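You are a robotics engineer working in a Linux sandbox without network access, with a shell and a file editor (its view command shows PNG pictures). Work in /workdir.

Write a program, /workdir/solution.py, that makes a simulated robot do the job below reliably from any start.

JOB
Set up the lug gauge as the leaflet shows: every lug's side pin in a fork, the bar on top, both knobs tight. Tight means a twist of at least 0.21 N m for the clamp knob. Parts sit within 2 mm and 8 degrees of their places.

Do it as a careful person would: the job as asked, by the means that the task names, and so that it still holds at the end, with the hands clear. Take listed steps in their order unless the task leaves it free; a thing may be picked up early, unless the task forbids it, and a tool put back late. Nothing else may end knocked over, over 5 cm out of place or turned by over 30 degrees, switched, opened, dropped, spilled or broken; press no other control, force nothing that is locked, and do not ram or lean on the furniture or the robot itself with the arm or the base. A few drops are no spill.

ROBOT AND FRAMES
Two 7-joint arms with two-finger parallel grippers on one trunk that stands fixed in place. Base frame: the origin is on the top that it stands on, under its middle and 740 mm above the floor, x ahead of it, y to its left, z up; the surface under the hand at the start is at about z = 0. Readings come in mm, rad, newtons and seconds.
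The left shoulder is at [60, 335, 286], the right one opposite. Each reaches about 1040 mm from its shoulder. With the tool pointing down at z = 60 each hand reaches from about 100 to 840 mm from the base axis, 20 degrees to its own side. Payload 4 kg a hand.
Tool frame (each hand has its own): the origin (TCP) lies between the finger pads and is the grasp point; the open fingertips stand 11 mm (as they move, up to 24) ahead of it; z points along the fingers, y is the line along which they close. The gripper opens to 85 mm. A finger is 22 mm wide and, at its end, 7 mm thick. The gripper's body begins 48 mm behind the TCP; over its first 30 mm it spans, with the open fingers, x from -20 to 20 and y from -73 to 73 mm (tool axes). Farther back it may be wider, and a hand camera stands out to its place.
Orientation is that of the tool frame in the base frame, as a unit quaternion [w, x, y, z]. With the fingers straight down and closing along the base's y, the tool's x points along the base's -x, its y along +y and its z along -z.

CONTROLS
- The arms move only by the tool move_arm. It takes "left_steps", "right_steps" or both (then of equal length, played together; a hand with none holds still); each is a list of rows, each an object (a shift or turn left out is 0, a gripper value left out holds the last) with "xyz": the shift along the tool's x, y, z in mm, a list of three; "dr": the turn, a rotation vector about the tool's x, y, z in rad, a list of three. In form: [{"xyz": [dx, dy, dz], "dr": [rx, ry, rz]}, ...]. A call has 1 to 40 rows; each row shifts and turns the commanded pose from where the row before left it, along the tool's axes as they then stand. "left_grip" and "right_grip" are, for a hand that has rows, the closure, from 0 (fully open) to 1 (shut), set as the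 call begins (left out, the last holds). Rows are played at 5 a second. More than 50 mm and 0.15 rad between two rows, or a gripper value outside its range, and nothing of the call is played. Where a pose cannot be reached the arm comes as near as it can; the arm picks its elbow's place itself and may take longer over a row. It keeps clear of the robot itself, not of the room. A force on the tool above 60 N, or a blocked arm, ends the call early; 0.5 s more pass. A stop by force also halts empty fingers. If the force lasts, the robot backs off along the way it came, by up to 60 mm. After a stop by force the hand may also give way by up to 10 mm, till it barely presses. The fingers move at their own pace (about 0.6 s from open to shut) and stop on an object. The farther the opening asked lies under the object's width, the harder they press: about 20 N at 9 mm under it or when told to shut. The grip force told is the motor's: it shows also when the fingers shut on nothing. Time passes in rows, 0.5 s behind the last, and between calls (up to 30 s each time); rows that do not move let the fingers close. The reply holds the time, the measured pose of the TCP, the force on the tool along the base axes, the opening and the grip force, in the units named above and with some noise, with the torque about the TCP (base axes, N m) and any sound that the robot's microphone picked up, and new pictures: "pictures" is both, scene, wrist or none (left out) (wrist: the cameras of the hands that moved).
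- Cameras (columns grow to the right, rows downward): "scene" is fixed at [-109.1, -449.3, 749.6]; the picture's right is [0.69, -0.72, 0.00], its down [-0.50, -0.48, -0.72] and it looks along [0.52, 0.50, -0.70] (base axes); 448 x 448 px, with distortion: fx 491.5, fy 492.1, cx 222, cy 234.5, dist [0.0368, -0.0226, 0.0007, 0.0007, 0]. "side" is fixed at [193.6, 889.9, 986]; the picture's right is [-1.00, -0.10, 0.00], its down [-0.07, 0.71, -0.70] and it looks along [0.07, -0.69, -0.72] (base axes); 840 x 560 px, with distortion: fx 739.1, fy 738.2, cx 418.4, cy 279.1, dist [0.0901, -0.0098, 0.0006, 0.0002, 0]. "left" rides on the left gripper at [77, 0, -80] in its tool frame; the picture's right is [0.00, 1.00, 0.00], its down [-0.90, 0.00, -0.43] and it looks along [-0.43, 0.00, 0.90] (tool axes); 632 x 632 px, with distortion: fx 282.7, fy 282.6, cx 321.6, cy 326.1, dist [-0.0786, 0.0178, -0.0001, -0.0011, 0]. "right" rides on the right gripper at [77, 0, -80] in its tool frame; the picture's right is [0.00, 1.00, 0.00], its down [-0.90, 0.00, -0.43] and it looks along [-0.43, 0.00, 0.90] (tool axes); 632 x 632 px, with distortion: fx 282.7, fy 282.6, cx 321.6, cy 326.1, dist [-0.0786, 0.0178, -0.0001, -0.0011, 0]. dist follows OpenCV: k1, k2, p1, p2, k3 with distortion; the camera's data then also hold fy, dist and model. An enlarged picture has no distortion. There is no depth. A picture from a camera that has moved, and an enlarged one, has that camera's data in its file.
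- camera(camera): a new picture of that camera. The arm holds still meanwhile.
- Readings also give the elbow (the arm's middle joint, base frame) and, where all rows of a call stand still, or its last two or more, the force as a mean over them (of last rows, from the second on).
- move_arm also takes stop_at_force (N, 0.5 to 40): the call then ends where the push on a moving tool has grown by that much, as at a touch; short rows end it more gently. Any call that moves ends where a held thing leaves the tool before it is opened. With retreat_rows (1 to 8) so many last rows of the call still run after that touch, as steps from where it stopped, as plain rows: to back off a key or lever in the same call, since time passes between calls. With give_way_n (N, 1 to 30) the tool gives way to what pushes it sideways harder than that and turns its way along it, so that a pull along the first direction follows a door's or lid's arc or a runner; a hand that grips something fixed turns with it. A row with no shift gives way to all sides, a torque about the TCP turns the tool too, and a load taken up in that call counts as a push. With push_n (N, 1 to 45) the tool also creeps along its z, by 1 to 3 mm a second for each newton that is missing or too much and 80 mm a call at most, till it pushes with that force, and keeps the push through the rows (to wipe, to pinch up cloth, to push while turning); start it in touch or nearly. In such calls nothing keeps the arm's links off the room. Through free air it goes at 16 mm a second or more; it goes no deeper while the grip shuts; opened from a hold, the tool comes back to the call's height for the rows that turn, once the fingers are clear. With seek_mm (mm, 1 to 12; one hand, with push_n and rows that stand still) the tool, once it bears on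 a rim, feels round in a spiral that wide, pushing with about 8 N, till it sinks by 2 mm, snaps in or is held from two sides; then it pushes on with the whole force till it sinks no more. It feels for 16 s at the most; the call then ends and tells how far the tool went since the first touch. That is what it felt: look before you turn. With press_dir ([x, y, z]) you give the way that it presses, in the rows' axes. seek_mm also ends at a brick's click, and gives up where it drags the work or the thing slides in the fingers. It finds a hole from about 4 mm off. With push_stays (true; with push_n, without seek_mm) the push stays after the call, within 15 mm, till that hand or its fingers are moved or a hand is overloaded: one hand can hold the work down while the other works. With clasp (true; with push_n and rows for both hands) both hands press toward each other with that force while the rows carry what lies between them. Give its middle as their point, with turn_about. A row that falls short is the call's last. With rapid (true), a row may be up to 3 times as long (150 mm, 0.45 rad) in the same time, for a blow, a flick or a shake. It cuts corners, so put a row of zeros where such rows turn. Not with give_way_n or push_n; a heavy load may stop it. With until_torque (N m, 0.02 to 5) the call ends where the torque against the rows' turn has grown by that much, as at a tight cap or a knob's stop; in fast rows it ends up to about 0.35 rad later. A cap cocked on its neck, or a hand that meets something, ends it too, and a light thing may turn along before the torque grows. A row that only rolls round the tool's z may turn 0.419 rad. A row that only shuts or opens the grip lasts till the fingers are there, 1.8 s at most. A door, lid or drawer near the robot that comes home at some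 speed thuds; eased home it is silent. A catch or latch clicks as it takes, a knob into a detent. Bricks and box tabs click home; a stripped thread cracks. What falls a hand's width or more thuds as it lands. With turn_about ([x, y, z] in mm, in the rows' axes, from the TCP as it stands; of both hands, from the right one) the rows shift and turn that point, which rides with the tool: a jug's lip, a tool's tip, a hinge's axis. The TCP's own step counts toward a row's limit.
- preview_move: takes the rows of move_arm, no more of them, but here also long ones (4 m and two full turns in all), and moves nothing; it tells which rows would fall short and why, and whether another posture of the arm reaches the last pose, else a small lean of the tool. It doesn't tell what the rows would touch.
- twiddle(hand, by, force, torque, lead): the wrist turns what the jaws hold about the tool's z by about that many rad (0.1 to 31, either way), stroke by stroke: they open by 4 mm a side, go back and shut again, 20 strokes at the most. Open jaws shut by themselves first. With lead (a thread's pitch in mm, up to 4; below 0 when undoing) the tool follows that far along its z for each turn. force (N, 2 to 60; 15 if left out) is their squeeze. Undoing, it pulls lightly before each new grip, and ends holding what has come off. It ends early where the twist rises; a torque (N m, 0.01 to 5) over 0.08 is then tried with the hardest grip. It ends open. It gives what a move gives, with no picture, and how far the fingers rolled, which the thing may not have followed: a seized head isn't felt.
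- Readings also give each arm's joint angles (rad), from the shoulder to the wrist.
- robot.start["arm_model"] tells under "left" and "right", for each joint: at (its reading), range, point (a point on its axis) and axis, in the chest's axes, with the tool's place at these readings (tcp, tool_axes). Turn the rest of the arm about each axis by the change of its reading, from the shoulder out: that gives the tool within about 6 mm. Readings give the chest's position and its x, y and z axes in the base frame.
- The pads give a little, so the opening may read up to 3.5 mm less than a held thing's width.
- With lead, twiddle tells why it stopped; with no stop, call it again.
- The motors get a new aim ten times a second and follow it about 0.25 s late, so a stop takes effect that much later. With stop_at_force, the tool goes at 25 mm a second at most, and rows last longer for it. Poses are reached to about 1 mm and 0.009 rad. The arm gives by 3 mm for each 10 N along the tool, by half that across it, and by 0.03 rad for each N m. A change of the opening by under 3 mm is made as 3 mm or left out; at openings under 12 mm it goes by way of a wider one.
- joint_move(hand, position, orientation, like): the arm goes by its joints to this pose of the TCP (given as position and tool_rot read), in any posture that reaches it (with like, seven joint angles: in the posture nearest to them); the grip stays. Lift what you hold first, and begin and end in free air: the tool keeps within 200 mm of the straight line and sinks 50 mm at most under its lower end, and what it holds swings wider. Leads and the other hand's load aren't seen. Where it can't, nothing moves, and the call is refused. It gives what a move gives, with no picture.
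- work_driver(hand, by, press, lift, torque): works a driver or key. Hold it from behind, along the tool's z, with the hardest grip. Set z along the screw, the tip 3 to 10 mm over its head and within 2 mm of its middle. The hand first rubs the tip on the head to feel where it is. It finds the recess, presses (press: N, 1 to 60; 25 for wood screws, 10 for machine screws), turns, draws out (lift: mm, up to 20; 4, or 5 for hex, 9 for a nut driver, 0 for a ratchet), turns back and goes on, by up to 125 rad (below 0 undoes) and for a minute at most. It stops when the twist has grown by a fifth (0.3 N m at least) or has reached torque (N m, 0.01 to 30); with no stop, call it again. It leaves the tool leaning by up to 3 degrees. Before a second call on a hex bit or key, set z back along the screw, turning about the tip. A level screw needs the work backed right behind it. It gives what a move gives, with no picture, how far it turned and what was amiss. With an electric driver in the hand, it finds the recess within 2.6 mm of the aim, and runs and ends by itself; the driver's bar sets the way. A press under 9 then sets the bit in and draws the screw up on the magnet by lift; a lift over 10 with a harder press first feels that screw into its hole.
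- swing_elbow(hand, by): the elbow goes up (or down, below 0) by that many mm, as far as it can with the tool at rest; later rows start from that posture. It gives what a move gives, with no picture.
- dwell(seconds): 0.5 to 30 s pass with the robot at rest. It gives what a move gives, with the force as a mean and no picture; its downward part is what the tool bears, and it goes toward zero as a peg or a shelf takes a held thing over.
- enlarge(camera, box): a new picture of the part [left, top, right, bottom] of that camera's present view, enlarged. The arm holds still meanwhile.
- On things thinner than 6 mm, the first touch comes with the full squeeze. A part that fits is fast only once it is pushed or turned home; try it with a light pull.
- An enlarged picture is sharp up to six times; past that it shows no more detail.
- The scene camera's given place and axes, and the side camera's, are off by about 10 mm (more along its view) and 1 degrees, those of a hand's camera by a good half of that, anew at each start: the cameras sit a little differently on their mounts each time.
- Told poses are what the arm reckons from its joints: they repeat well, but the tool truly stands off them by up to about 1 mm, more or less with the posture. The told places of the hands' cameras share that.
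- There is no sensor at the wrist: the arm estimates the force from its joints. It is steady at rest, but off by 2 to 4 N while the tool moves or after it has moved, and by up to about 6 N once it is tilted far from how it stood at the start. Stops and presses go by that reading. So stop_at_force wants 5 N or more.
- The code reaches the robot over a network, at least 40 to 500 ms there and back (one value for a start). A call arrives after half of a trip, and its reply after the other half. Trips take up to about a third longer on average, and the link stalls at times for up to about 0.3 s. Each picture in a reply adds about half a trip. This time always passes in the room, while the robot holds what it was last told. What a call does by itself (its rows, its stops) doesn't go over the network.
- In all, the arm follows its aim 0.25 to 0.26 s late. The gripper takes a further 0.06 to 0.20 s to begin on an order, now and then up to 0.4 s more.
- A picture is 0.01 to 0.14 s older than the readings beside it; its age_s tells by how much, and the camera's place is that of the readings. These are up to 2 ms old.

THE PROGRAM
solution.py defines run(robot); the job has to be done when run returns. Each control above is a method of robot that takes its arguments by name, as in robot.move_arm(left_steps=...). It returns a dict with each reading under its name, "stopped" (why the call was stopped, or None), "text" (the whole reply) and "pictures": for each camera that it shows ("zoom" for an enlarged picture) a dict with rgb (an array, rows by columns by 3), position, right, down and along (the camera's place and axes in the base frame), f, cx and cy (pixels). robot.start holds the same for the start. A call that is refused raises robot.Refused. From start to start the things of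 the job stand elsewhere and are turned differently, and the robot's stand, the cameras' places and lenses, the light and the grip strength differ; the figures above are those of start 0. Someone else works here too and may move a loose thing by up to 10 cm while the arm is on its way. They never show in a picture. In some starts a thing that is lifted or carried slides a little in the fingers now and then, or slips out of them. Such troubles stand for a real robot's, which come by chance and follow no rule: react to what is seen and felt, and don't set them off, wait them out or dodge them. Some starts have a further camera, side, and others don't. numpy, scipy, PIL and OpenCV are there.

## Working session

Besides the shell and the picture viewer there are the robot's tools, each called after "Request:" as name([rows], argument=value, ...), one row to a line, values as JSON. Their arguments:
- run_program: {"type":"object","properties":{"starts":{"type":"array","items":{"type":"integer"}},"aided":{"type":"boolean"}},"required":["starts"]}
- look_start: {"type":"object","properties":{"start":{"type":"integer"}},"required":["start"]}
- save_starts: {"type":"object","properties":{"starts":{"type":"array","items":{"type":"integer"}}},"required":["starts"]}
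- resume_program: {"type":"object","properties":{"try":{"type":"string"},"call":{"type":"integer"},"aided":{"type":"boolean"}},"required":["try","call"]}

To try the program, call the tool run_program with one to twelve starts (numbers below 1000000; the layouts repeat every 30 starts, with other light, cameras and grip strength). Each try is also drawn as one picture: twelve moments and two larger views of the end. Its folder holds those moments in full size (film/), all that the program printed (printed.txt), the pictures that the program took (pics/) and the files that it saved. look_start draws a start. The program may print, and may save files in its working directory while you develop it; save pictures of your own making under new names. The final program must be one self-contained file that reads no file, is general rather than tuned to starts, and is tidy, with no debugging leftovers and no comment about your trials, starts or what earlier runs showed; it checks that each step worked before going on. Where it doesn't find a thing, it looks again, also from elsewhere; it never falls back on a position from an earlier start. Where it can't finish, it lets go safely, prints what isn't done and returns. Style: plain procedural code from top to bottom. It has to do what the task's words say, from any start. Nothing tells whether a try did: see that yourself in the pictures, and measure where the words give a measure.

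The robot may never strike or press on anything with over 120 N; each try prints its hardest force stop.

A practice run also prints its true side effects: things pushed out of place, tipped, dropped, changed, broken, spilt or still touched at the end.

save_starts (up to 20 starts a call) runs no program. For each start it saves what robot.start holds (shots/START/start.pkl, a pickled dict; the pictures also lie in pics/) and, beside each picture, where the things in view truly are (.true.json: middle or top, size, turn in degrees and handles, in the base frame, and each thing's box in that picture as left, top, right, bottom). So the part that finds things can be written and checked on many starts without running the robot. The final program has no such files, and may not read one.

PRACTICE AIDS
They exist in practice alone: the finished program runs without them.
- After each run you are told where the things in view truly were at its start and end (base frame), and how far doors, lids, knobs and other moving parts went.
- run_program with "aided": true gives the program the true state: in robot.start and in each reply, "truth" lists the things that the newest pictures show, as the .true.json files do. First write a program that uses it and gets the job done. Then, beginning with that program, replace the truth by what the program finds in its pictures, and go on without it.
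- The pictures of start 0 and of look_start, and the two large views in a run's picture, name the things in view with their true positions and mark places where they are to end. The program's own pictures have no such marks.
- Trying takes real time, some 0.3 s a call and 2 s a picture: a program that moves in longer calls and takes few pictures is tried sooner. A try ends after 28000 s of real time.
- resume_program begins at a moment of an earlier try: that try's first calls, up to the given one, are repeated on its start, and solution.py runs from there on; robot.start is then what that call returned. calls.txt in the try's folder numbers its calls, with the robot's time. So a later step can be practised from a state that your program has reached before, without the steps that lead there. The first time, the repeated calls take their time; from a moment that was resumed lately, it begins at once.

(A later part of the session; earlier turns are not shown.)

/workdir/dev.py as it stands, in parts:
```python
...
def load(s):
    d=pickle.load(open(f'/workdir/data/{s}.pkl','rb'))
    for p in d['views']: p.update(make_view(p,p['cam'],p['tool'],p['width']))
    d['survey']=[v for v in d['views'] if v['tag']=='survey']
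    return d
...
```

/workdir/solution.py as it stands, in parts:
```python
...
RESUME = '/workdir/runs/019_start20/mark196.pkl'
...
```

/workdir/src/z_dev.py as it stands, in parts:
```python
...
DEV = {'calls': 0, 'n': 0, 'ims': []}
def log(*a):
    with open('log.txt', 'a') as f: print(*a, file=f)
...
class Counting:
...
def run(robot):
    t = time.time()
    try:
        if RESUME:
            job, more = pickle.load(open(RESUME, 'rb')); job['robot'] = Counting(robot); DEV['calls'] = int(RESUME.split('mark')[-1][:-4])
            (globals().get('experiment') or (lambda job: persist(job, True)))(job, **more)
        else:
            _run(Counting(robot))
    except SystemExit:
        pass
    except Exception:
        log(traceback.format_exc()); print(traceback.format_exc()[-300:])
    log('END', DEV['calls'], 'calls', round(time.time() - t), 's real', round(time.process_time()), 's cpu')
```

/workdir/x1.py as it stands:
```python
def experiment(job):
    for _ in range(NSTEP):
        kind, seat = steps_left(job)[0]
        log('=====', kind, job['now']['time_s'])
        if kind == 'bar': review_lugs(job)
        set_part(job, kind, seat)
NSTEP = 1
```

```bash
cd /workdir && cat build.py && head -12 runs/019_start29/log.txt && sed -n 208,252p runs/019_start29/log.txt
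```

```text
import glob,sys,re
# build.py final | dev [markfile [experiment.py]]
src=''.join(open(f).read() for f in sorted(glob.glob('/workdir/src/[a-y]_*.py')))
if sys.argv[1]=='final':
    src=''.join(l for l in src.splitlines(True) if '# DBG' not in l)
else:
    src+=open('/workdir/src/z_dev.py').read()+f"RESUME = {('/workdir/'+sys.argv[2]) if len(sys.argv)>2 else None!r}\n"
    if len(sys.argv)>3: src+=open(sys.argv[3]).read()
compile(src,'solution.py','exec'); open('/workdir/solution.py','w').write(src); print(len(src.splitlines()),'lines')
fingers left [ 1.96  3.31 -7.65] [-0.02 -0.5   0.23] 0.6201956466724557
fingers right [ 0.88 -3.46 -2.69] [-0.46 -0.06  0.01] 0.5219676849912668
board [315.7  38.3   9.6 -90.9   0. ] [0.32, 0.17, 0.4, 0.23]
base [315.8  22.8  25.3  86.7   0. ] [0.42, 0.31, 0.35, 0.29]
board cal [ 0.25  0.21 -0.06  0.   -0.    0.    0.59  0.39 -0.17  0.   -0.    0.   -0.5   0.87  0.    0.57 -0.39 -0.    0.35] 0.505017640802354
base [314.6  22.   26.6  86.6   0. ] [0.68, 0.68, 0.68, 0.68, 0.68, 0.68]
base [314.6  22.   26.7  86.6   0. ] [0.61, 0.48]
  shares red [0.46, 0.31]
survey red [[171, 209, 17], [156, 238, 13]]
  shares white [0.45, 0.31, 0.21, 0.2]
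survey white [[232, -36, 20], [163, 215, 10], [251, -65, 25], [254, -9, 32]]
  shares gold [0.49, 0.47, 0.45, np.float64(0.27), np.float64(0.2), np.float64(0.16)]
mark step 306 d 83
===== knob 478.0
close knob right [ 381.4 -242.1    9.7   16.7    0.9] 0.67
plan right 0.0 pitch 0 tcp [ 0.   0.  29.6] open 38.8 twist -1.29 -0.57 span 337.0
pregrasp [0.08 0.37 0.29] [-0.5   0.26 -0.33] 0.72
  press [-0.16 -0.01  0.53] [ 3. -6.  3.] [0.7, -0.3, 0.5]
grip 28.8 38.2 [2.2, 0.6, -0.2]
hover 40 held [-0.44 -0.02  0.41] [ 0.28 -0.06 -0.06] 0.68 base [-0.22  0.29  0.04] 0.04 0.44 28.8
hover 19 held [-0.05 -0.01  0.05] [ 0.11 -0.03 -0.06] 0.72 base [-0.16  0.15 -0.55] 0.11 0.44 28.8
  settle [0.16 0.43 0.24] [ 0. -2. -1.]
  press [ 0.03  0.1  -0.46] [ 0. -2. -3.] [-1.2, -0.8, 1.8]
lack 0.46
rise right - [-0.17 -0.01  7.06] 0.66 bar [-0.02  1.03  0.41] 0.71 505.5
mark step 327 d 89
===== knob 505.5
close knob left [355.8 292.2  10.3  -6.1   1. ] 0.64
plan left 0.0 pitch 0 tcp [ 0.   0.  29.6] open 38.8 twist -1.26 0.83 span 301.0
pregrasp [-1.01 -0.72  0.04] [-0.68  0.46  0.06] 0.71
  press [-0.04  0.51  0.09] [-1.  2. -0.] [-0.4, 0.3, -0.3]
grip 28.8 37.4 [-0.5, 0.0, 0.1]
hover 40 held [-1.1  -0.02  0.58] [ 0.03 -0.78  0.04] 0.69 base [1.86 0.53 2.49] 0.21 0.46 28.8
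hover 19 held [-0.07 -0.02  0.11] [ 0.08 -0.04  0.05] 0.69 base [-0.47 -0.04 -0.26] 0.01 0.47 28.8
  settle [-0.07 -0.44  0.06] [ 2. -3.  2.]
STOP stopped in row 2 (left hand): the force on the tool changed by as much as was asked; the commanded pose now lies on the row's line, as far along as the tool got 533.1
  press [-0.13 -0.26 -4.44] [ 2. -3.  2.] [-0.3, 0.4, 0.8]
lack 4.44
hover 40 held [ 0.09  0.02 -0.25] [ 0.03 -0.45 -0.01] 0.67 base [1.66 0.51 2.34] 0.22 0.45 28.8
hover 19 held [ 0.08 -0.02 -0.11] [0.17 1.09 0.03] 0.73 base [-0.42 -0.28 -0.17] 0.02 0.48 28.8
  settle [-0.48  0.02  0.31] [-5.  1.  3.]
STOP stopped in row 2 (left hand): the force on the tool changed by as much as was asked; the commanded pose now lies on the row's line, as far along as the tool got 538.7
  press [-0.82  0.37 -3.69] [-5.  1.  3.] [-2.2, 0.5, -0.9]
lack 3.69
hover 40 held [-0.08 -0.    0.01] [-0.11 -1.7   0.02] 0.7 base [1.68 0.5  2.47] 0.21 0.46 28.8
hover 19 held [-0.05  0.    0.06] [ 0.07 -0.03  0.05] 0.7 base [-0.21 -0.12 -0.17] 0.04 0.48 28.8
  settle [ 0.28 -0.19  0.26] [ 2. -2.  4.]
STOP stopped in row 2 (left hand): the force on the tool changed by as much as was asked; the commanded pose now lies on the row's line, as far along as the tool got 544.4
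  press [ 0.48 -0.27 -4.53] [ 2. -2.  4.] [0.6, -0.7, 1.3]
lack 4.55
TROUBLE the knob part does not go into its seat 544.4
  press [ 0.96  0.26 -2.26] [ 0. -1.  1.] [-1.2, 1.6, 5.1]
base [316.5  23.9  26.1  86.7   0. ] [0.37, 0.44, 0.29]
base [314.5  22.   27.4  86.7   0. ] [0.54, 0.58, 0.58, 0.54, 0.58, 0.57]
base [314.5  22.   27.5  86.7   0. ] [0.48]
  shares knob [0.39, 0.3, 0.29, 0.26, 0.26, 0.24]
survey knob [[410, 38, 18], [318, 37, 45], [307, -80, 39], [317, 76, 34], [321, 103, 40]]
```

```bash
cd /workdir && python - <<'E'
s=open('build.py').read()
s=s.replace("{('/workdir/'+sys.argv[2]) if len(sys.argv)>2 else None!r}","{['/workdir/'+m for m in sys.argv[2].split(',')] if len(sys.argv)>2 else None!r}")
open('build.py','w').write(s)
s=open('src/z_dev.py').read()
s=s.replace("""            job, more = pickle.load(open(RESUME, 'rb')); job['robot'] = Counting(robot); DEV['calls'] = int(RESUME.split('mark')[-1][:-4])
""","""            name = min(RESUME, key=lambda m: abs(pickle.load(open(m, 'rb'))[0]['now']['time_s'] - robot.start['time_s'])); log(name, robot.start['time_s'])
            job, more = pickle.load(open(name, 'rb')); job['robot'] = Counting(robot); DEV['calls'] = int(name.split('mark')[-1][:-4])
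""")
open('src/z_dev.py','w').write(s)
E
python build.py dev runs/019_start29/mark327.pkl,runs/019_start21/mark308.pkl,runs/019_start1/mark267.pkl x1.py
```

```text
1491 lines
```

Request:
resume_program(try="019_start29", call=327)

```text
start 29: the program ran to its end; ended at 543 s after 25 calls; force stops 0; side effects: none; picture: runs/021_start29/film.png
truly, at the start (base frame, mm): gauge base middle [313.0, 23.0, 42.0], turned 87.0 degrees; plated lug middle [431.0, 212.0, 18.0], turned 100.0 degrees; plated lug middle [350.0, 227.0, 22.0], turned 137.0 degrees; plated lug middle [274.0, 205.0, 20.0], turned 116.0 degrees; nest block middle [167.0, 208.0, 18.0], turned 116.0 degrees; plated lug middle [353.0, -172.0, 22.0], turned -160.0 degrees; plated lug middle [435.0, -145.0, 18.0], turned 98.0 degrees; plated lug middle [271.0, -178.0, 22.0], turned -53.0 degrees; nest block middle [232.0, -36.0, 20.0], turned -90.0 degrees; gauge bar middle [427.0, 38.0, 23.0], turned -90.0 degrees; clamp knob middle [354.0, 292.0, 18.0], turned 54.0 degrees; clamp knob middle [381.0, -242.0, 18.0], turned 167.0 degrees; gauge leaflet middle [577.0, 52.0, 133.0], turned -91.0 degrees; gauge kit board middle [315.0, 38.0, 9.0], turned -90.0 degrees
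truly, at the end (base frame, mm): gauge base middle [313.0, 23.0, 42.0], turned 87.0 degrees; plated lug middle [310.0, -32.0, 46.0], turned -3.0 degrees; plated lug middle [308.0, -65.0, 46.0], turned -3.0 degrees; plated lug middle [311.0, 1.0, 46.0], turned -3.0 degrees; nest block middle [312.0, -32.0, 36.0], turned 87.0 degrees; plated lug middle [318.0, 112.0, 46.0], turned -3.0 degrees; plated lug middle [314.0, 45.0, 46.0], turned -3.0 degrees; plated lug middle [316.0, 78.0, 46.0], turned -3.0 degrees; nest block middle [319.0, 78.0, 36.0], turned 87.0 degrees; gauge bar middle [304.0, 24.0, 55.0], turned -93.0 degrees; clamp knob middle [311.0, 152.0, 75.0], turned 147.0 degrees; clamp knob middle [297.0, -104.0, 75.0], turned -123.0 degrees; gauge kit board middle [315.0, 38.0, 9.0], turned -90.0 degrees; yellow cloth middle [319.0, -502.0, 18.0], its own corners [[252.0, -436.0, 1.0], [216.0, -521.0, 21.0], [419.0, -531.0, 3.0], [354.0, -400.0, 1.0]], 34% lying open; gauge leaflet middle [577.0, 52.0, 133.0], turned -91.0 degrees
```

```bash
cd /workdir && cat runs/021_start29/log.txt
```

```text
/workdir/runs/019_start29/mark327.pkl 505.7
===== knob 505.5
close knob left [356.1 292.1  11.   -6.    1.2] 0.67
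plan left 0.0 pitch 0 tcp [ 0.   0.  29.6] open 38.8 twist -1.26 0.83 span 300.0
pregrasp [-1.14 -0.84 -0.35] [-0.73  0.53 -0.03] 0.72
  press [0.09 0.33 0.15] [ 2. -1. -2.] [-0.4, 0.7, -0.5]
grip 28.8 38.2 [0.3, 0.1, -0.2]
hover 40 held [-1.35 -0.02  0.76] [ 0.02 -0.88 -0.02] 0.69 base [ 0.89 -0.6   0.47] 0.14 0.6 28.8
hover 19 held [ 0.14 -0.01 -0.15] [ 0.15  1.17 -0.02] 0.73 base [-0.06  1.05  0.65] 0.03 0.6 28.8
  settle [ 0.48 -0.24 -0.63] [-2.  1. -3.]
STOP stopped in row 2 (left hand): the force on the tool changed by as much as was asked; the commanded pose now lies on the row's line, as far along as the tool got 533.0
  press [ 0.19 -0.37 -5.73] [-2.  1. -1.] [-0.7, -0.3, 0.7]
lack0 5.73
STOP stopped in row 2 (left hand): the force on the tool changed by as much as was asked; the commanded pose now lies on the row's line, as far along as the tool got 534.2
  press [ 0.46 -0.21 -5.73] [-2.  1. -1.] [-0.1, -1.2, 0.1]
lack1 5.74
  feel [-1.23  0.62  1.28] [ 2. -5. -1.] [-0.3, 0.7, 1.3] stopped in row 3 (left hand): it sank and bears again, or is held from two sides; the commanded pose is now the measured one ['time_s: 538.0', "left joints allow a turn about the tool's z of: [5.236, -3.665]", 'the left tool went since the first touch: [-1.6, -1.3, -6.8]', 'stopped in row 3 (left hand): it sank and bears again, or is held from two sides; the commanded pose is now the measured one']
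lack -1.27
rise left + [-0.21 -0.01  7.28] 0.67 bar [ 0.19 -0.17  0.1 ] 0.72 542.3
END 352 calls 52 s real 2 s cpu
```

Request:
resume_program(try="019_start21", call=308)

```text
start 21: the program ran to its end; ended at 572 s after 26 calls; force stops 0; side effects: none; picture: runs/022_start21/film.png
truly, at the start (base frame, mm): gauge base middle [335.0, 30.0, 42.0], turned -90.0 degrees; plated lug middle [246.0, 186.0, 18.0], turned -119.0 degrees; plated lug middle [322.0, 235.0, 22.0], turned -160.0 degrees; plated lug middle [434.0, 237.0, 18.0], turned -166.0 degrees; nest block middle [167.0, 149.0, 19.0], turned -99.0 degrees; plated lug middle [425.0, -155.0, 20.0], turned 83.0 degrees; plated lug middle [257.0, 70.0, 18.0], turned -82.0 degrees; plated lug middle [259.0, -113.0, 18.0], turned 90.0 degrees; nest block middle [171.0, -150.0, 20.0], turned 109.0 degrees; gauge bar middle [422.0, 30.0, 23.0], turned -90.0 degrees; clamp knob middle [250.0, 309.0, 18.0], turned 66.0 degrees; clamp knob middle [350.0, -294.0, 18.0], turned 92.0 degrees; gauge leaflet middle [570.0, 30.0, 133.0], turned -90.0 degrees; gauge kit board middle [310.0, 30.0, 9.0], turned -90.0 degrees; white tray middle [555.0, 580.0, 15.0], turned -90.0 degrees
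truly, at the end (base frame, mm): gauge base middle [335.0, 30.0, 42.0], turned -90.0 degrees; plated lug middle [335.0, 52.0, 46.0], turned -180.0 degrees; plated lug middle [336.0, 85.0, 46.0], turned 180.0 degrees; plated lug middle [336.0, 118.0, 46.0], turned 180.0 degrees; nest block middle [333.0, 85.0, 36.0], turned -90.0 degrees; plated lug middle [336.0, -58.0, 46.0], turned -180.0 degrees; plated lug middle [335.0, -25.0, 46.0], turned -180.0 degrees; plated lug middle [336.0, 8.0, 46.0], turned -180.0 degrees; nest block middle [333.0, -25.0, 36.0], turned -90.0 degrees; gauge bar middle [344.0, 30.0, 55.0], turned -90.0 degrees; clamp knob middle [344.0, -98.0, 75.0], turned 90.0 degrees; clamp knob middle [344.0, 158.0, 75.0], turned 150.0 degrees; gauge kit board middle [310.0, 30.0, 9.0], turned -90.0 degrees; gauge leaflet middle [570.0, 30.0, 133.0], turned -90.0 degrees; white tray middle [555.0, 580.0, 15.0], turned -90.0 degrees; yellow cloth middle [319.0, -502.0, 18.0], its own corners [[252.0, -436.0, 1.0], [216.0, -521.0, 21.0], [419.0, -531.0, 3.0], [354.0, -400.0, 1.0]], 34% lying open
```

Request:
resume_program(try="019_start1", call=267)

```text
start 1: the program ran to its end; ended at 382 s after 24 calls; force stops 0; side effects: none; picture: runs/023_start1/film.png
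truly, at the start (base frame, mm): gauge base middle [361.0, 8.0, 42.0], turned -85.0 degrees; plated lug middle [402.0, 187.0, 22.0], turned -113.0 degrees; plated lug middle [448.0, 200.0, 18.0], turned 65.0 degrees; plated lug middle [332.0, 191.0, 22.0], turned -164.0 degrees; nest block middle [224.0, 111.0, 20.0], turned 88.0 degrees; plated lug middle [471.0, -176.0, 18.0], turned -86.0 degrees; plated lug middle [366.0, -197.0, 22.0], turned 165.0 degrees; plated lug middle [306.0, -203.0, 22.0], turned -169.0 degrees; nest block middle [253.0, -125.0, 20.0], turned -16.0 degrees; gauge bar middle [447.0, 16.0, 23.0], turned -85.0 degrees; clamp knob middle [288.0, 274.0, 18.0], turned -108.0 degrees; clamp knob middle [428.0, -330.0, 9.0], turned 54.0 degrees; gauge leaflet middle [620.0, 48.0, 133.0], turned -90.0 degrees; gauge kit board middle [336.0, 5.0, 9.0], turned -85.0 degrees
truly, at the end (base frame, mm): gauge base middle [361.0, 8.0, 42.0], turned -85.0 degrees; plated lug middle [353.0, 96.0, 46.0], turned -175.0 degrees; plated lug middle [359.0, 30.0, 46.0], turned -175.0 degrees; plated lug middle [355.0, 63.0, 46.0], turned -175.0 degrees; nest block middle [353.0, 63.0, 36.0], turned -85.0 degrees; plated lug middle [363.0, -14.0, 46.0], turned -175.0 degrees; plated lug middle [365.0, -47.0, 46.0], turned -175.0 degrees; plated lug middle [368.0, -80.0, 46.0], turned -175.0 degrees; nest block middle [363.0, -47.0, 36.0], turned -85.0 degrees; gauge bar middle [370.0, 9.0, 55.0], turned -85.0 degrees; clamp knob middle [381.0, -119.0, 75.0], turned -85.0 degrees; clamp knob middle [358.0, 136.0, 75.0], turned 95.0 degrees; gauge kit board middle [336.0, 5.0, 9.0], turned -85.0 degrees; gauge leaflet middle [620.0, 48.0, 133.0], turned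 -90.0 degrees; white tray middle [605.0, 530.0, 15.0], turned -90.0 degrees; yellow cloth middle [369.0, -552.0, 18.0], its own corners [[302.0, -486.0, 1.0], [266.0, -571.0, 21.0], [470.0, -581.0, 3.0], [404.0, -450.0, 1.0]], 34% lying open
```

```bash
cd /workdir && cat runs/022_start21/log.txt runs/023_start1/log.txt | cut -c1-260
```

```text
/workdir/runs/019_start21/mark308.pkl 538.0
===== knob 537.8
close knob right [250.6 308.9  11.3   5.5   0.6] 0.7
plan right 0.9 pitch 7 tcp [-0.62 -2.31 29.46] open 38.8 twist 0.13 1.24 span 632.0
pregrasp [-0.18 -0.07 -0.17] [ 0.67 -0.04  0.18] 0.64
  press [ 0.04  0.53 -0.45] [-2.  0.  2.] [0.7, 0.8, -0.2]
grip 28.8 43.6 [0.6, 0.8, 0.0]
hover 40 held [ 0.04 -0.03  0.69] [ 0.03 -0.39 -0.06] 0.77 base [0.76 0.28 0.59] 0.14 0.63 28.8
hover 19 held [ 0.01 -0.02 -0.01] [ 0.04  0.14 -0.02] 0.77 base [0.25 0.01 0.19] 0.07 0.61 28.8
  settle [0.28 0.75 0.7 ] [ 1.  1. -5.]
  settle [0.31 0.65 0.71] [ 1.  1. -5.]
  settle [ 0.44  0.66 -0.39] [ 1.  1. -5.]
  settle [-0.21  0.19  0.03] [0. 1. 3.]
  press [-0.54 -0.31  0.39] [3. 1. 3.] [0.6, -0.4, -1.5]
lack -0.46
rise right + [-0.13 -0.2   7.58] 0.68 bar [ 0.55 -0.24  0.37] 0.71 571.3
END 334 calls 41 s real 2 s cpu
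/workdir/runs/019_start1/mark267.pkl 353.7
===== knob 353.6
close knob right [287.9 273.9   9.1  12.5   0.5] 0.63
plan right 0.6 pitch 7 tcp [-0.62 -2.31 29.46] open 38.8 twist 0.33 1.43 span 613.0
pregrasp [0.43 0.25 0.2 ] [0.52 0.1  0.17] 0.66
  press [ 0.14 -0.07  0.  ] [ 0.  0. -3.] [-0.1, 0.5, -0.5]
grip 28.7 40.8 [0.0, 0.5, -0.2]
hover 40 held [-0.26  0.13  0.45] [-0.02 -1.54  0.09] 0.65 base [ 1.85 -0.37 -0.04] 0.11 0.62 28.7
hover 19 held [ 0.02  0.02 -0.03] [-0.01 -0.32  0.  ] 0.65 base [ 0.22 -0.11  0.09] 0.02 0.65 28.7
  settle [-0.01 -0.08 -0.04] [ 3.  1. -5.]
  settle [-0.09 -0.12 -0.16] [ 3.  1. -2.]
  press [-0.33 -0.6   0.52] [ 2. -1. -2.] [1.5, -0.2, -0.8]
lack -0.56
rise right + [-0.17 -0.18  7.81] 0.68 bar [0.59 0.02 0.32] 0.63 382.3
END 291 calls 38 s real 2 s cpu
```

```bash
cd /workdir && python build.py dev
```

```text
1484 lines
```

Request:
run_program(starts=[36,38,33,39,40,41,43,44,45,46,47,48])

```text
start 36: the program ran to its end; ended at 1113 s after 416 calls; force stops 0; side effects: none; picture: runs/024_start36/film.png
truly, at the start (base frame, mm): gauge base middle [335.0, 30.0, 42.0], turned -90.0 degrees; plated lug middle [412.0, 249.0, 22.0], turned -161.0 degrees; plated lug middle [322.0, 235.0, 22.0], turned -160.0 degrees; plated lug middle [260.0, 134.0, 18.0], turned 134.0 degrees; nest block middle [154.0, 214.0, 18.0], turned 162.0 degrees; plated lug middle [258.0, -81.0, 18.0], turned 15.0 degrees; plated lug middle [418.0, -162.0, 18.0], turned -95.0 degrees; plated lug middle [247.0, -147.0, 22.0], turned 149.0 degrees; nest block middle [203.0, 8.0, 20.0], turned -146.0 degrees; gauge bar middle [422.0, 30.0, 23.0], turned -90.0 degrees; clamp knob middle [437.0, 296.0, 18.0], turned -55.0 degrees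; clamp knob middle [352.0, -326.0, 8.0], turned 51.0 degrees; gauge leaflet middle [570.0, 30.0, 133.0], turned -90.0 degrees; gauge kit board middle [310.0, 30.0, 9.0], turned -90.0 degrees; yellow cloth middle [319.0, -502.0, 18.0], its own corners [[252.0, -436.0, 1.0], [216.0, -521.0, 21.0], [419.0, -531.0, 3.0], [354.0, -400.0, 1.0]], 34% lying open
truly, at the end (base frame, mm): gauge base middle [335.0, 30.0, 42.0], turned -90.0 degrees; plated lug middle [335.0, 117.0, 46.0], turned 180.0 degrees; plated lug middle [335.0, 84.0, 46.0], turned 179.0 degrees; plated lug middle [335.0, 51.0, 46.0], turned 180.0 degrees; nest block middle [332.0, 84.0, 36.0], turned -90.0 degrees; plated lug middle [335.0, -25.0, 46.0], turned 180.0 degrees; plated lug middle [335.0, -58.0, 46.0], turned 180.0 degrees; plated lug middle [335.0, 7.0, 46.0], turned 180.0 degrees; nest block middle [332.0, -25.0, 36.0], turned -90.0 degrees; gauge bar middle [344.0, 29.0, 55.0], turned -90.0 degrees; clamp knob middle [344.0, 158.0, 67.0], turned -108.0 degrees; clamp knob middle [344.0, -98.0, 67.0], turned 63.0 degrees; yellow cloth middle [319.0, -502.0, 18.0], its own corners [[252.0, -436.0, 1.0], [216.0, -521.0, 21.0], [419.0, -531.0, 3.0], [354.0, -400.0, 1.0]], 34% lying open; white tray middle [555.0, 580.0, 15.0], turned -90.0 degrees
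Setback: the part is no longer where it was
The gauge is set up and both knobs are tight.

start 38: the program ran to its end; ended at 1018 s after 465 calls; force stops 0; side effects: none; picture: runs/024_start38/film.png
truly, at the start (base frame, mm): gauge base middle [325.0, 13.0, 42.0], turned -92.0 degrees; plated lug middle [412.0, 232.0, 21.0], turned 123.0 degrees; plated lug middle [337.0, 199.0, 22.0], turned 118.0 degrees; plated lug middle [275.0, 205.0, 22.0], turned 90.0 degrees; nest block middle [167.0, 245.0, 20.0], turned -151.0 degrees; plated lug middle [367.0, -193.0, 22.0], turned -168.0 degrees; plated lug middle [321.0, -163.0, 22.0], turned -25.0 degrees; plated lug middle [243.0, -188.0, 22.0], turned -176.0 degrees; nest block middle [187.0, -97.0, 20.0], turned -75.0 degrees; gauge bar middle [411.0, 10.0, 23.0], turned -92.0 degrees; clamp knob middle [373.0, 352.0, 9.0], turned 174.0 degrees; clamp knob middle [308.0, -299.0, 18.0], turned 80.0 degrees; gauge leaflet middle [577.0, 45.0, 133.0], turned -90.0 degrees; gauge kit board middle [300.0, 15.0, 9.0], turned -92.0 degrees; yellow cloth middle [319.0, -502.0, 18.0], its own corners [[252.0, -436.0, 1.0], [216.0, -521.0, 21.0], [419.0, -531.0, 3.0], [354.0, -400.0, 1.0]], 34% lying open
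truly, at the end (base frame, mm): gauge base middle [324.0, 13.0, 42.0], turned -92.0 degrees; plated lug middle [326.0, 68.0, 46.0], turned 177.0 degrees; plated lug middle [325.0, 35.0, 46.0], turned 178.0 degrees; plated lug middle [328.0, 101.0, 46.0], turned 178.0 degrees; nest block middle [324.0, 68.0, 36.0], turned -92.0 degrees; plated lug middle [322.0, -42.0, 46.0], turned 178.0 degrees; plated lug middle [321.0, -75.0, 46.0], turned 177.0 degrees; plated lug middle [323.0, -9.0, 46.0], turned 178.0 degrees; nest block middle [320.0, -42.0, 36.0], turned -92.0 degrees; gauge bar middle [333.0, 13.0, 55.0], turned -92.0 degrees; clamp knob middle [328.0, -115.0, 67.0], turned 22.0 degrees; clamp knob middle [339.0, 141.0, 67.0], turned 59.0 degrees; yellow cloth middle [319.0, -502.0, 18.0], its own corners [[252.0, -436.0, 1.0], [216.0, -521.0, 21.0], [419.0, -531.0, 3.0], [354.0, -400.0, 1.0]], 34% lying open; white tray middle [555.0, 580.0, 15.0], turned -90.0 degrees
Setback: the part is no longer where it was
Setback: the red part is not in its seat
The gauge is set up and both knobs are tight.

start 33: the program ran to its end; ended at 914 s after 375 calls; force stops 0; side effects: none; picture: runs/024_start33/film.png
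truly, at the start (base frame, mm): gauge base middle [383.0, -3.0, 42.0], turned -92.0 degrees; plated lug middle [443.0, 171.0, 22.0], turned -23.0 degrees; plated lug middle [315.0, 162.0, 18.0], turned -175.0 degrees; plated lug middle [389.0, 198.0, 22.0], turned 174.0 degrees; nest block middle [278.0, 76.0, 20.0], turned -92.0 degrees; plated lug middle [428.0, -209.0, 22.0], turned -168.0 degrees; plated lug middle [363.0, -207.0, 22.0], turned 158.0 degrees; plated lug middle [308.0, -178.0, 22.0], turned 0.0 degrees; nest block middle [273.0, -74.0, 20.0], turned -92.0 degrees; gauge bar middle [470.0, -5.0, 23.0], turned -92.0 degrees; clamp knob middle [347.0, 345.0, 8.0], turned -104.0 degrees; clamp knob middle [307.0, -270.0, 18.0], turned -83.0 degrees; gauge leaflet middle [620.0, -20.0, 133.0], turned -90.0 degrees; gauge kit board middle [358.0, -2.0, 9.0], turned -92.0 degrees
truly, at the end (base frame, mm): gauge base middle [383.0, -3.0, 42.0], turned -92.0 degrees; plated lug middle [385.0, 53.0, 46.0], turned 177.0 degrees; plated lug middle [386.0, 85.0, 46.0], turned 180.0 degrees; plated lug middle [385.0, 20.0, 46.0], turned 178.0 degrees; nest block middle [382.0, 53.0, 36.0], turned -92.0 degrees; plated lug middle [383.0, -25.0, 46.0], turned 179.0 degrees; plated lug middle [382.0, -58.0, 46.0], turned 178.0 degrees; plated lug middle [380.0, -91.0, 46.0], turned 178.0 degrees; nest block middle [379.0, -58.0, 36.0], turned -92.0 degrees; gauge bar middle [392.0, -3.0, 55.0], turned -92.0 degrees; clamp knob middle [396.0, 125.0, 67.0], turned -142.0 degrees; clamp knob middle [388.0, -131.0, 67.0], turned -88.0 degrees; yellow cloth middle [369.0, -552.0, 18.0], its own corners [[302.0, -486.0, 1.0], [266.0, -571.0, 21.0], [470.0, -581.0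, 3.0], [404.0, -450.0, 1.0]], 34% lying open; white tray middle [605.0, 530.0, 15.0], turned -90.0 degrees
The gauge is set up and both knobs are tight.

start 39: the program ran to its end; ended at 1156 s after 411 calls; force stops 0; side effects: none; picture: runs/024_start39/film.png
truly, at the start (base frame, mm): gauge base middle [385.0, 180.0, 42.0], turned -90.0 degrees; plated lug middle [490.0, 384.0, 18.0], turned -54.0 degrees; plated lug middle [346.0, 358.0, 22.0], turned 111.0 degrees; plated lug middle [318.0, 226.0, 18.0], turned 11.0 degrees; nest block middle [253.0, 280.0, 20.0], turned 86.0 degrees; plated lug middle [313.0, 47.0, 18.0], turned 166.0 degrees; plated lug middle [488.0, -25.0, 18.0], turned -2.0 degrees; plated lug middle [320.0, -23.0, 22.0], turned 18.0 degrees; nest block middle [254.0, 131.0, 20.0], turned -155.0 degrees; gauge bar middle [472.0, 180.0, 23.0], turned -90.0 degrees; clamp knob middle [309.0, 500.0, 18.0], turned -23.0 degrees; clamp knob middle [300.0, -160.0, 9.0], turned -72.0 degrees; gauge kit board middle [360.0, 180.0, 9.0], turned -90.0 degrees; gauge leaflet middle [620.0, 180.0, 133.0], turned -90.0 degrees; white tray middle [605.0, 730.0, 15.0], turned -90.0 degrees; yellow cloth middle [369.0, -352.0, 18.0], its own corners [[302.0, -286.0, 1.0], [266.0, -371.0, 21.0], [469.0, -381.0, 3.0], [404.0, -250.0, 1.0]], 34% lying open
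truly, at the end (base frame, mm): gauge base middle [385.0, 180.0, 42.0], turned -90.0 degrees; plated lug middle [385.0, 201.0, 46.0], turned -180.0 degrees; plated lug middle [386.0, 267.0, 46.0], turned 180.0 degrees; plated lug middle [386.0, 234.0, 46.0], turned 180.0 degrees; nest block middle [382.0, 234.0, 36.0], turned -90.0 degrees; plated lug middle [385.0, 125.0, 46.0], turned 180.0 degrees; plated lug middle [386.0, 92.0, 46.0], turned -180.0 degrees; plated lug middle [385.0, 157.0, 46.0], turned -180.0 degrees; nest block middle [383.0, 125.0, 36.0], turned -90.0 degrees; gauge bar middle [394.0, 180.0, 55.0], turned -90.0 degrees; clamp knob middle [394.0, 52.0, 67.0], turned -109.0 degrees; clamp knob middle [394.0, 308.0, 67.0], turned -90.0 degrees; yellow cloth middle [369.0, -352.0, 18.0], its own corners [[302.0, -286.0, 1.0], [266.0, -371.0, 21.0], [469.0, -381.0, 3.0], [404.0, -250.0, 1.0]], 34% lying open; white tray middle [605.0, 730.0, 15.0], turned -90.0 degrees
Setback: the arm fell short of its aim
The gauge is set up and both knobs are tight.

start 40: the program ran to its end; ended at 926 s after 398 calls; force stops 0; side effects: none; picture: runs/024_start40/film.png
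truly, at the start (base frame, mm): gauge base middle [387.0, -6.0, 42.0], turned -90.0 degrees; plated lug middle [465.0, 168.0, 21.0], turned 112.0 degrees; plated lug middle [405.0, 194.0, 22.0], turned 121.0 degrees; plated lug middle [313.0, 198.0, 22.0], turned 174.0 degrees; nest block middle [253.0, 84.0, 20.0], turned -157.0 degrees; plated lug middle [463.0, -220.0, 22.0], turned -46.0 degrees; plated lug middle [375.0, -211.0, 22.0], turned 160.0 degrees; plated lug middle [315.0, -211.0, 22.0], turned -174.0 degrees; nest block middle [269.0, -119.0, 20.0], turned -133.0 degrees; gauge bar middle [474.0, -5.0, 23.0], turned -90.0 degrees; clamp knob middle [399.0, 322.0, 18.0], turned 70.0 degrees; clamp knob middle [368.0, -326.0, 18.0], turned 91.0 degrees; gauge leaflet middle [629.0, -35.0, 133.0], turned -90.0 degrees; gauge kit board middle [362.0, -6.0, 9.0], turned -90.0 degrees
truly, at the end (base frame, mm): gauge base middle [387.0, -6.0, 42.0], turned -90.0 degrees; plated lug middle [387.0, 82.0, 46.0], turned -180.0 degrees; plated lug middle [388.0, 16.0, 46.0], turned -180.0 degrees; plated lug middle [387.0, 49.0, 46.0], turned -180.0 degrees; nest block middle [385.0, 49.0, 36.0], turned -90.0 degrees; plated lug middle [389.0, -94.0, 46.0], turned -179.0 degrees; plated lug middle [388.0, -28.0, 46.0], turned -179.0 degrees; plated lug middle [388.0, -61.0, 46.0], turned -180.0 degrees; nest block middle [385.0, -61.0, 36.0], turned -90.0 degrees; gauge bar middle [396.0, -5.0, 55.0], turned -90.0 degrees; clamp knob middle [397.0, -134.0, 67.0], turned -46.0 degrees; clamp knob middle [395.0, 122.0, 67.0], turned 121.0 degrees; yellow cloth middle [369.0, -552.0, 18.0], its own corners [[302.0, -486.0, 1.0], [266.0, -571.0, 21.0], [469.0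, -581.0, 3.0], [404.0, -450.0, 1.0]], 34% lying open; white tray middle [605.0, 530.0, 15.0], turned -90.0 degrees
Setback: the arm fell short of its aim
The gauge is set up and both knobs are tight.

start 41: the program ran to its end; ended at 1132 s after 444 calls; force stops 0; side effects: none; picture: runs/024_start41/film.png
truly, at the start (base frame, mm): gauge base middle [385.0, -20.0, 42.0], turned -90.0 degrees; plated lug middle [436.0, 185.0, 22.0], turned 166.0 degrees; plated lug middle [299.0, 130.0, 18.0], turned -83.0 degrees; plated lug middle [350.0, 170.0, 23.0], turned 27.0 degrees; nest block middle [248.0, 28.0, 20.0], turned 57.0 degrees; plated lug middle [490.0, -202.0, 18.0], turned 35.0 degrees; plated lug middle [379.0, -213.0, 22.0], turned 44.0 degrees; plated lug middle [294.0, -83.0, 18.0], turned 119.0 degrees; nest block middle [271.0, -153.0, 20.0], turned 177.0 degrees; gauge bar middle [472.0, -20.0, 23.0], turned -90.0 degrees; clamp knob middle [486.0, 204.0, 18.0], turned 145.0 degrees; clamp knob middle [446.0, -324.0, 18.0], turned -80.0 degrees; gauge leaflet middle [625.0, -37.0, 133.0], turned -92.0 degrees; gauge kit board middle [360.0, -20.0, 9.0], turned -90.0 degrees
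truly, at the end (base frame, mm): gauge base middle [385.0, -20.0, 42.0], turned -90.0 degrees; plated lug middle [385.0, 2.0, 46.0], turned -179.0 degrees; plated lug middle [385.0, 35.0, 46.0], turned 179.0 degrees; plated lug middle [385.0, 68.0, 46.0], turned -180.0 degrees; nest block middle [382.0, 35.0, 36.0], turned -90.0 degrees; plated lug middle [386.0, -107.0, 46.0], turned -180.0 degrees; plated lug middle [386.0, -42.0, 46.0], turned -180.0 degrees; plated lug middle [386.0, -75.0, 46.0], turned -180.0 degrees; nest block middle [383.0, -75.0, 36.0], turned -90.0 degrees; gauge bar middle [394.0, -20.0, 55.0], turned -90.0 degrees; clamp knob middle [394.0, 108.0, 67.0], turned 98.0 degrees; clamp knob middle [394.0, -148.0, 67.0], turned -156.0 degrees; yellow cloth middle [369.0, -552.0, 18.0], its own corners [[302.0, -486.0, 1.0], [266.0, -571.0, 21.0], [470.0, -581.0, 3.0], [404.0, -450.0, 1.0]], 34% lying open; white tray middle [605.0, 530.0, 15.0], turned -90.0 degrees
Setback: the part is no longer where it was
The gauge is set up and both knobs are tight.

start 43: the program ran to its end; ended at 1084 s after 464 calls; force stops 0; side effects: none; picture: runs/024_start43/film.png
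truly, at the start (base frame, mm): gauge base middle [329.0, 78.0, 42.0], turned -91.0 degrees; plated lug middle [441.0, 266.0, 18.0], turned 66.0 degrees; plated lug middle [381.0, 255.0, 22.0], turned 24.0 degrees; plated lug middle [260.0, 229.0, 18.0], turned 55.0 degrees; nest block middle [174.0, 259.0, 20.0], turned 57.0 degrees; plated lug middle [422.0, -135.0, 18.0], turned -23.0 degrees; plated lug middle [276.0, -130.0, 22.0], turned -129.0 degrees; plated lug middle [261.0, -25.0, 18.0], turned 89.0 degrees; nest block middle [161.0, -38.0, 20.0], turned 57.0 degrees; gauge bar middle [416.0, 77.0, 23.0], turned -91.0 degrees; clamp knob middle [268.0, 408.0, 18.0], turned -78.0 degrees; clamp knob middle [236.0, -184.0, 18.0], turned 11.0 degrees; gauge leaflet middle [570.0, 80.0, 133.0], turned -90.0 degrees; gauge kit board middle [304.0, 78.0, 9.0], turned -91.0 degrees; white tray middle [555.0, 630.0, 15.0], turned -90.0 degrees; yellow cloth middle [319.0, -452.0, 18.0], its own corners [[252.0, -386.0, 1.0], [216.0, -471.0, 21.0], [419.0, -481.0, 3.0], [354.0, -350.0, 1.0]], 34% lying open
truly, at the end (base frame, mm): gauge base middle [329.0, 78.0, 42.0], turned -90.0 degrees; plated lug middle [329.0, 100.0, 46.0], turned 179.0 degrees; plated lug middle [331.0, 165.0, 46.0], turned 179.0 degrees; plated lug middle [330.0, 133.0, 46.0], turned 179.0 degrees; nest block middle [327.0, 133.0, 36.0], turned -91.0 degrees; plated lug middle [329.0, 23.0, 46.0], turned 180.0 degrees; plated lug middle [329.0, -10.0, 46.0], turned 180.0 degrees; plated lug middle [330.0, 56.0, 46.0], turned 180.0 degrees; nest block middle [326.0, 23.0, 36.0], turned -91.0 degrees; gauge bar middle [339.0, 78.0, 55.0], turned -90.0 degrees; clamp knob middle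 [339.0, 206.0, 67.0], turned -48.0 degrees; clamp knob middle [337.0, -50.0, 67.0], turned -139.0 degrees; yellow cloth middle [319.0, -452.0, 18.0], its own corners [[252.0, -386.0, 1.0], [216.0, -471.0, 21.0], [419.0, -481.0, 3.0], [354.0, -350.0, 1.0]], 34% lying open; white tray middle [555.0, 630.0, 15.0], turned -90.0 degrees
Setback: the arm fell short of its aim
Setback: the arm fell short of its aim
The gauge is set up and both knobs are tight.

start 44: the program ran to its end; ended at 820 s after 438 calls; force stops 0; side effects: none; picture: runs/024_start44/film.png
truly, at the start (base frame, mm): gauge base middle [320.0, 140.0, 42.0], turned -90.0 degrees; plated lug middle [372.0, 345.0, 22.0], turned 166.0 degrees; plated lug middle [310.0, 313.0, 21.0], turned 162.0 degrees; plated lug middle [247.0, 345.0, 22.0], turned 174.0 degrees; nest block middle [179.0, 292.0, 20.0], turned 176.0 degrees; plated lug middle [335.0, -42.0, 19.0], turned 120.0 degrees; plated lug middle [283.0, -55.0, 22.0], turned -84.0 degrees; plated lug middle [418.0, -59.0, 18.0], turned -87.0 degrees; nest block middle [200.0, 3.0, 20.0], turned 53.0 degrees; gauge bar middle [407.0, 140.0, 23.0], turned -90.0 degrees; clamp knob middle [349.0, 451.0, 18.0], turned -62.0 degrees; clamp knob middle [308.0, -232.0, 8.0], turned -111.0 degrees; gauge leaflet middle [571.0, 117.0, 133.0], turned -89.0 degrees; gauge kit board middle [295.0, 140.0, 9.0], turned -90.0 degrees; white tray middle [555.0, 680.0, 15.0], turned -90.0 degrees
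truly, at the end (base frame, mm): gauge base middle [321.0, 140.0, 42.0], turned -90.0 degrees; plated lug middle [321.0, 228.0, 46.0], turned -180.0 degrees; plated lug middle [321.0, 195.0, 46.0], turned 180.0 degrees; plated lug middle [321.0, 162.0, 46.0], turned -180.0 degrees; nest block middle [318.0, 195.0, 36.0], turned -90.0 degrees; plated lug middle [321.0, 52.0, 46.0], turned 180.0 degrees; plated lug middle [321.0, 85.0, 46.0], turned 180.0 degrees; plated lug middle [321.0, 118.0, 46.0], turned 180.0 degrees; nest block middle [318.0, 85.0, 36.0], turned -90.0 degrees; gauge bar middle [330.0, 140.0, 55.0], turned -90.0 degrees; clamp knob middle [349.0, 451.0, 18.0], turned -62.0 degrees; clamp knob middle [308.0, -232.0, 8.0], turned -111.0 degrees; yellow cloth middle [319.0, -402.0, 18.0], its own corners [[252.0, -336.0, 1.0], [216.0, -421.0, 21.0], [419.0, -431.0, 3.0], [354.0, -300.0, 1.0]], 34% lying open; white tray middle [555.0, 680.0, 15.0], turned -90.0 degrees
Setback: stopped in row 2 (left hand): the held thing left the tool; the commanded pose is now the measured one
Setback: a gold lug has left its seat
Setback: no gold part was found
Setback: no gold part was found
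Setback: no gold part was found
Setback: no gold part was found
Setback: no gold part was found
Not done. Parts not set: gold, bar, knob, knob - the knobs may not be tight.

start 45: the program ran to its end; ended at 968 s after 412 calls; force stops 0; side effects: none; picture: runs/024_start45/film.png
truly, at the start (base frame, mm): gauge base middle [385.0, -20.0, 42.0], turned -90.0 degrees; plated lug middle [436.0, 185.0, 22.0], turned 166.0 degrees; plated lug middle [372.0, 185.0, 22.0], turned -160.0 degrees; plated lug middle [312.0, 185.0, 22.0], turned 174.0 degrees; nest block middle [206.0, 92.0, 18.0], turned 6.0 degrees; plated lug middle [463.0, -210.0, 21.0], turned -142.0 degrees; plated lug middle [313.0, -177.0, 18.0], turned 84.0 degrees; plated lug middle [391.0, -218.0, 22.0], turned -18.0 degrees; nest block middle [277.0, -95.0, 20.0], turned -90.0 degrees; gauge bar middle [472.0, -20.0, 23.0], turned -90.0 degrees; clamp knob middle [288.0, 278.0, 18.0], turned -50.0 degrees; clamp knob middle [400.0, -334.0, 18.0], turned 167.0 degrees; gauge leaflet middle [620.0, -20.0, 133.0], turned -90.0 degrees; gauge kit board middle [360.0, -20.0, 9.0], turned -90.0 degrees
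truly, at the end (base frame, mm): gauge base middle [385.0, -20.0, 42.0], turned -90.0 degrees; plated lug middle [385.0, 2.0, 46.0], turned 180.0 degrees; plated lug middle [385.0, 68.0, 46.0], turned 180.0 degrees; plated lug middle [385.0, 35.0, 46.0], turned 180.0 degrees; nest block middle [382.0, 35.0, 36.0], turned -90.0 degrees; plated lug middle [385.0, -74.0, 46.0], turned -180.0 degrees; plated lug middle [385.0, -108.0, 46.0], turned -180.0 degrees; plated lug middle [385.0, -41.0, 46.0], turned -179.0 degrees; nest block middle [382.0, -75.0, 36.0], turned -90.0 degrees; gauge bar middle [394.0, -20.0, 55.0], turned -90.0 degrees; clamp knob middle [394.0, 108.0, 67.0], turned -44.0 degrees; clamp knob middle [393.0, -148.0, 67.0], turned 144.0 degrees; yellow cloth middle [369.0, -552.0, 18.0], its own corners [[302.0, -486.0, 1.0], [266.0, -571.0, 21.0], [469.0, -581.0, 3.0], [404.0, -450.0, 1.0]], 34% lying open; white tray middle [605.0, 530.0, 15.0], turned -90.0 degrees
Setback: the arm fell short of its aim
The gauge is set up and both knobs are tight.

start 46: the program ran to its end; ended at 1133 s after 431 calls; force stops 0; side effects: none; picture: runs/024_start46/film.png
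truly, at the start (base frame, mm): gauge base middle [331.0, 19.0, 42.0], turned -90.0 degrees; plated lug middle [412.0, 234.0, 22.0], turned 14.0 degrees; plated lug middle [319.0, 224.0, 22.0], turned -160.0 degrees; plated lug middle [250.0, 34.0, 18.0], turned -126.0 degrees; nest block middle [160.0, 224.0, 18.0], turned -96.0 degrees; plated lug middle [433.0, -172.0, 18.0], turned -36.0 degrees; plated lug middle [316.0, -186.0, 22.0], turned 160.0 degrees; plated lug middle [241.0, -150.0, 22.0], turned 164.0 degrees; nest block middle [227.0, -23.0, 20.0], turned -180.0 degrees; gauge bar middle [418.0, 18.0, 23.0], turned -90.0 degrees; clamp knob middle [290.0, 302.0, 18.0], turned -74.0 degrees; clamp knob middle [323.0, -236.0, 18.0], turned -58.0 degrees; gauge leaflet middle [573.0, 38.0, 133.0], turned -92.0 degrees; gauge kit board middle [306.0, 19.0, 9.0], turned -90.0 degrees
truly, at the end (base frame, mm): gauge base middle [332.0, 19.0, 42.0], turned -90.0 degrees; plated lug middle [332.0, 108.0, 46.0], turned 180.0 degrees; plated lug middle [333.0, 74.0, 46.0], turned 180.0 degrees; plated lug middle [333.0, 42.0, 46.0], turned 180.0 degrees; nest block middle [330.0, 74.0, 36.0], turned -90.0 degrees; plated lug middle [332.0, -36.0, 46.0], turned 180.0 degrees; plated lug middle [332.0, -3.0, 46.0], turned 180.0 degrees; plated lug middle [332.0, -69.0, 46.0], turned 179.0 degrees; nest block middle [329.0, -36.0, 36.0], turned -90.0 degrees; gauge bar middle [341.0, 19.0, 55.0], turned -90.0 degrees; clamp knob middle [342.0, 147.0, 67.0], turned 167.0 degrees; clamp knob middle [339.0, -109.0, 67.0], turned -175.0 degrees; yellow cloth middle [319.0, -502.0, 18.0], its own corners [[252.0, -436.0, 1.0], [216.0, -521.0, 21.0], [419.0,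 -531.0, 3.0], [354.0, -400.0, 1.0]], 34% lying open; white tray middle [555.0, 580.0, 15.0], turned -90.0 degrees
Setback: stopped in row 7 (left hand): the held thing left the tool; the commanded pose is now the measured one
Setback: the part is not between the fingers
The gauge is set up and both knobs are tight.

start 47: the program ran to its end; ended at 1316 s after 430 calls; force stops 0; side effects: none; picture: runs/024_start47/film.png
truly, at the start (base frame, mm): gauge base middle [385.0, -20.0, 42.0], turned -90.0 degrees; plated lug middle [468.0, 164.0, 21.0], turned 167.0 degrees; plated lug middle [411.0, 199.0, 22.0], turned 145.0 degrees; plated lug middle [336.0, 157.0, 20.0], turned -133.0 degrees; nest block middle [278.0, 55.0, 20.0], turned -90.0 degrees; plated lug middle [436.0, -210.0, 22.0], turned 124.0 degrees; plated lug middle [301.0, -190.0, 22.0], turned 165.0 degrees; plated lug middle [487.0, -236.0, 18.0], turned 116.0 degrees; nest block middle [254.0, -51.0, 20.0], turned -2.0 degrees; gauge bar middle [472.0, -20.0, 23.0], turned -90.0 degrees; clamp knob middle [360.0, 296.0, 18.0], turned 12.0 degrees; clamp knob middle [410.0, -287.0, 18.0], turned 172.0 degrees; gauge leaflet middle [623.0, -85.0, 133.0], turned -89.0 degrees; gauge kit board middle [360.0, -20.0, 9.0], turned -90.0 degrees
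truly, at the end (base frame, mm): gauge base middle [385.0, -20.0, 42.0], turned -90.0 degrees; plated lug middle [386.0, 68.0, 46.0], turned 180.0 degrees; plated lug middle [386.0, 35.0, 46.0], turned 180.0 degrees; plated lug middle [386.0, 2.0, 46.0], turned 180.0 degrees; nest block middle [383.0, 35.0, 36.0], turned -90.0 degrees; plated lug middle [386.0, -42.0, 46.0], turned -180.0 degrees; plated lug middle [386.0, -108.0, 46.0], turned 179.0 degrees; plated lug middle [386.0, -75.0, 46.0], turned -180.0 degrees; nest block middle [383.0, -75.0, 36.0], turned -90.0 degrees; gauge bar middle [395.0, -20.0, 55.0], turned -90.0 degrees; clamp knob middle [394.0, 108.0, 67.0], turned -48.0 degrees; clamp knob middle [394.0, -148.0, 67.0], turned 112.0 degrees; yellow cloth middle [369.0, -552.0, 18.0], its own corners [[302.0, -486.0, 1.0], [266.0, -571.0, 21.0], [470.0, -581.0, 3.0], [404.0, -450.0, 1.0]], 34% lying open; white tray middle [605.0, 530.0, 15.0], turned -90.0 degrees
Setback: stopped in row 6 (left hand): the held thing left the tool; the commanded pose is now the measured one
The gauge is set up and both knobs are tight.

start 48: the program ran to its end; ended at 1038 s after 389 calls; force stops 0; side effects: none; picture: runs/024_start48/film.png
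truly, at the start (base frame, mm): gauge base middle [285.0, 80.0, 42.0], turned -90.0 degrees; plated lug middle [205.0, 121.0, 18.0], turned 62.0 degrees; plated lug middle [394.0, 259.0, 18.0], turned 129.0 degrees; plated lug middle [212.0, 285.0, 22.0], turned 174.0 degrees; nest block middle [112.0, 217.0, 19.0], turned -39.0 degrees; plated lug middle [390.0, -140.0, 18.0], turned -120.0 degrees; plated lug middle [345.0, -109.0, 22.0], turned -91.0 degrees; plated lug middle [196.0, -87.0, 18.0], turned 177.0 degrees; nest block middle [167.0, 18.0, 20.0], turned 158.0 degrees; gauge bar middle [372.0, 80.0, 23.0], turned -90.0 degrees; clamp knob middle [270.0, 441.0, 8.0], turned -143.0 degrees; clamp knob middle [332.0, -239.0, 18.0], turned 155.0 degrees; gauge leaflet middle [532.0, 31.0, 133.0], turned -90.0 degrees; gauge kit board middle [260.0, 80.0, 9.0], turned -90.0 degrees; white tray middle [505.0, 630.0, 15.0], turned -90.0 degrees
truly, at the end (base frame, mm): gauge base middle [285.0, 80.0, 42.0], turned -90.0 degrees; plated lug middle [285.0, 101.0, 46.0], turned -180.0 degrees; plated lug middle [285.0, 135.0, 46.0], turned 180.0 degrees; plated lug middle [285.0, 167.0, 46.0], turned -180.0 degrees; nest block middle [282.0, 135.0, 36.0], turned -90.0 degrees; plated lug middle [286.0, 25.0, 46.0], turned 180.0 degrees; plated lug middle [286.0, 58.0, 46.0], turned -180.0 degrees; plated lug middle [286.0, -8.0, 46.0], turned 180.0 degrees; nest block middle [283.0, 25.0, 36.0], turned -90.0 degrees; gauge bar middle [294.0, 80.0, 55.0], turned -90.0 degrees; clamp knob middle [294.0, -48.0, 67.0], turned -148.0 degrees; clamp knob middle [294.0, 208.0, 67.0], turned 80.0 degrees; white tray middle [505.0, 630.0, 15.0], turned -90.0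 degrees; yellow cloth middle [269.0, -452.0, 18.0], its own corners [[202.0, -386.0, 1.0], [166.0, -471.0, 21.0], [369.0, -481.0, 3.0], [304.0, -350.0, 1.0]], 34% lying open
Setback: the part is no longer where it was
The gauge is set up and both knobs are tight.
```

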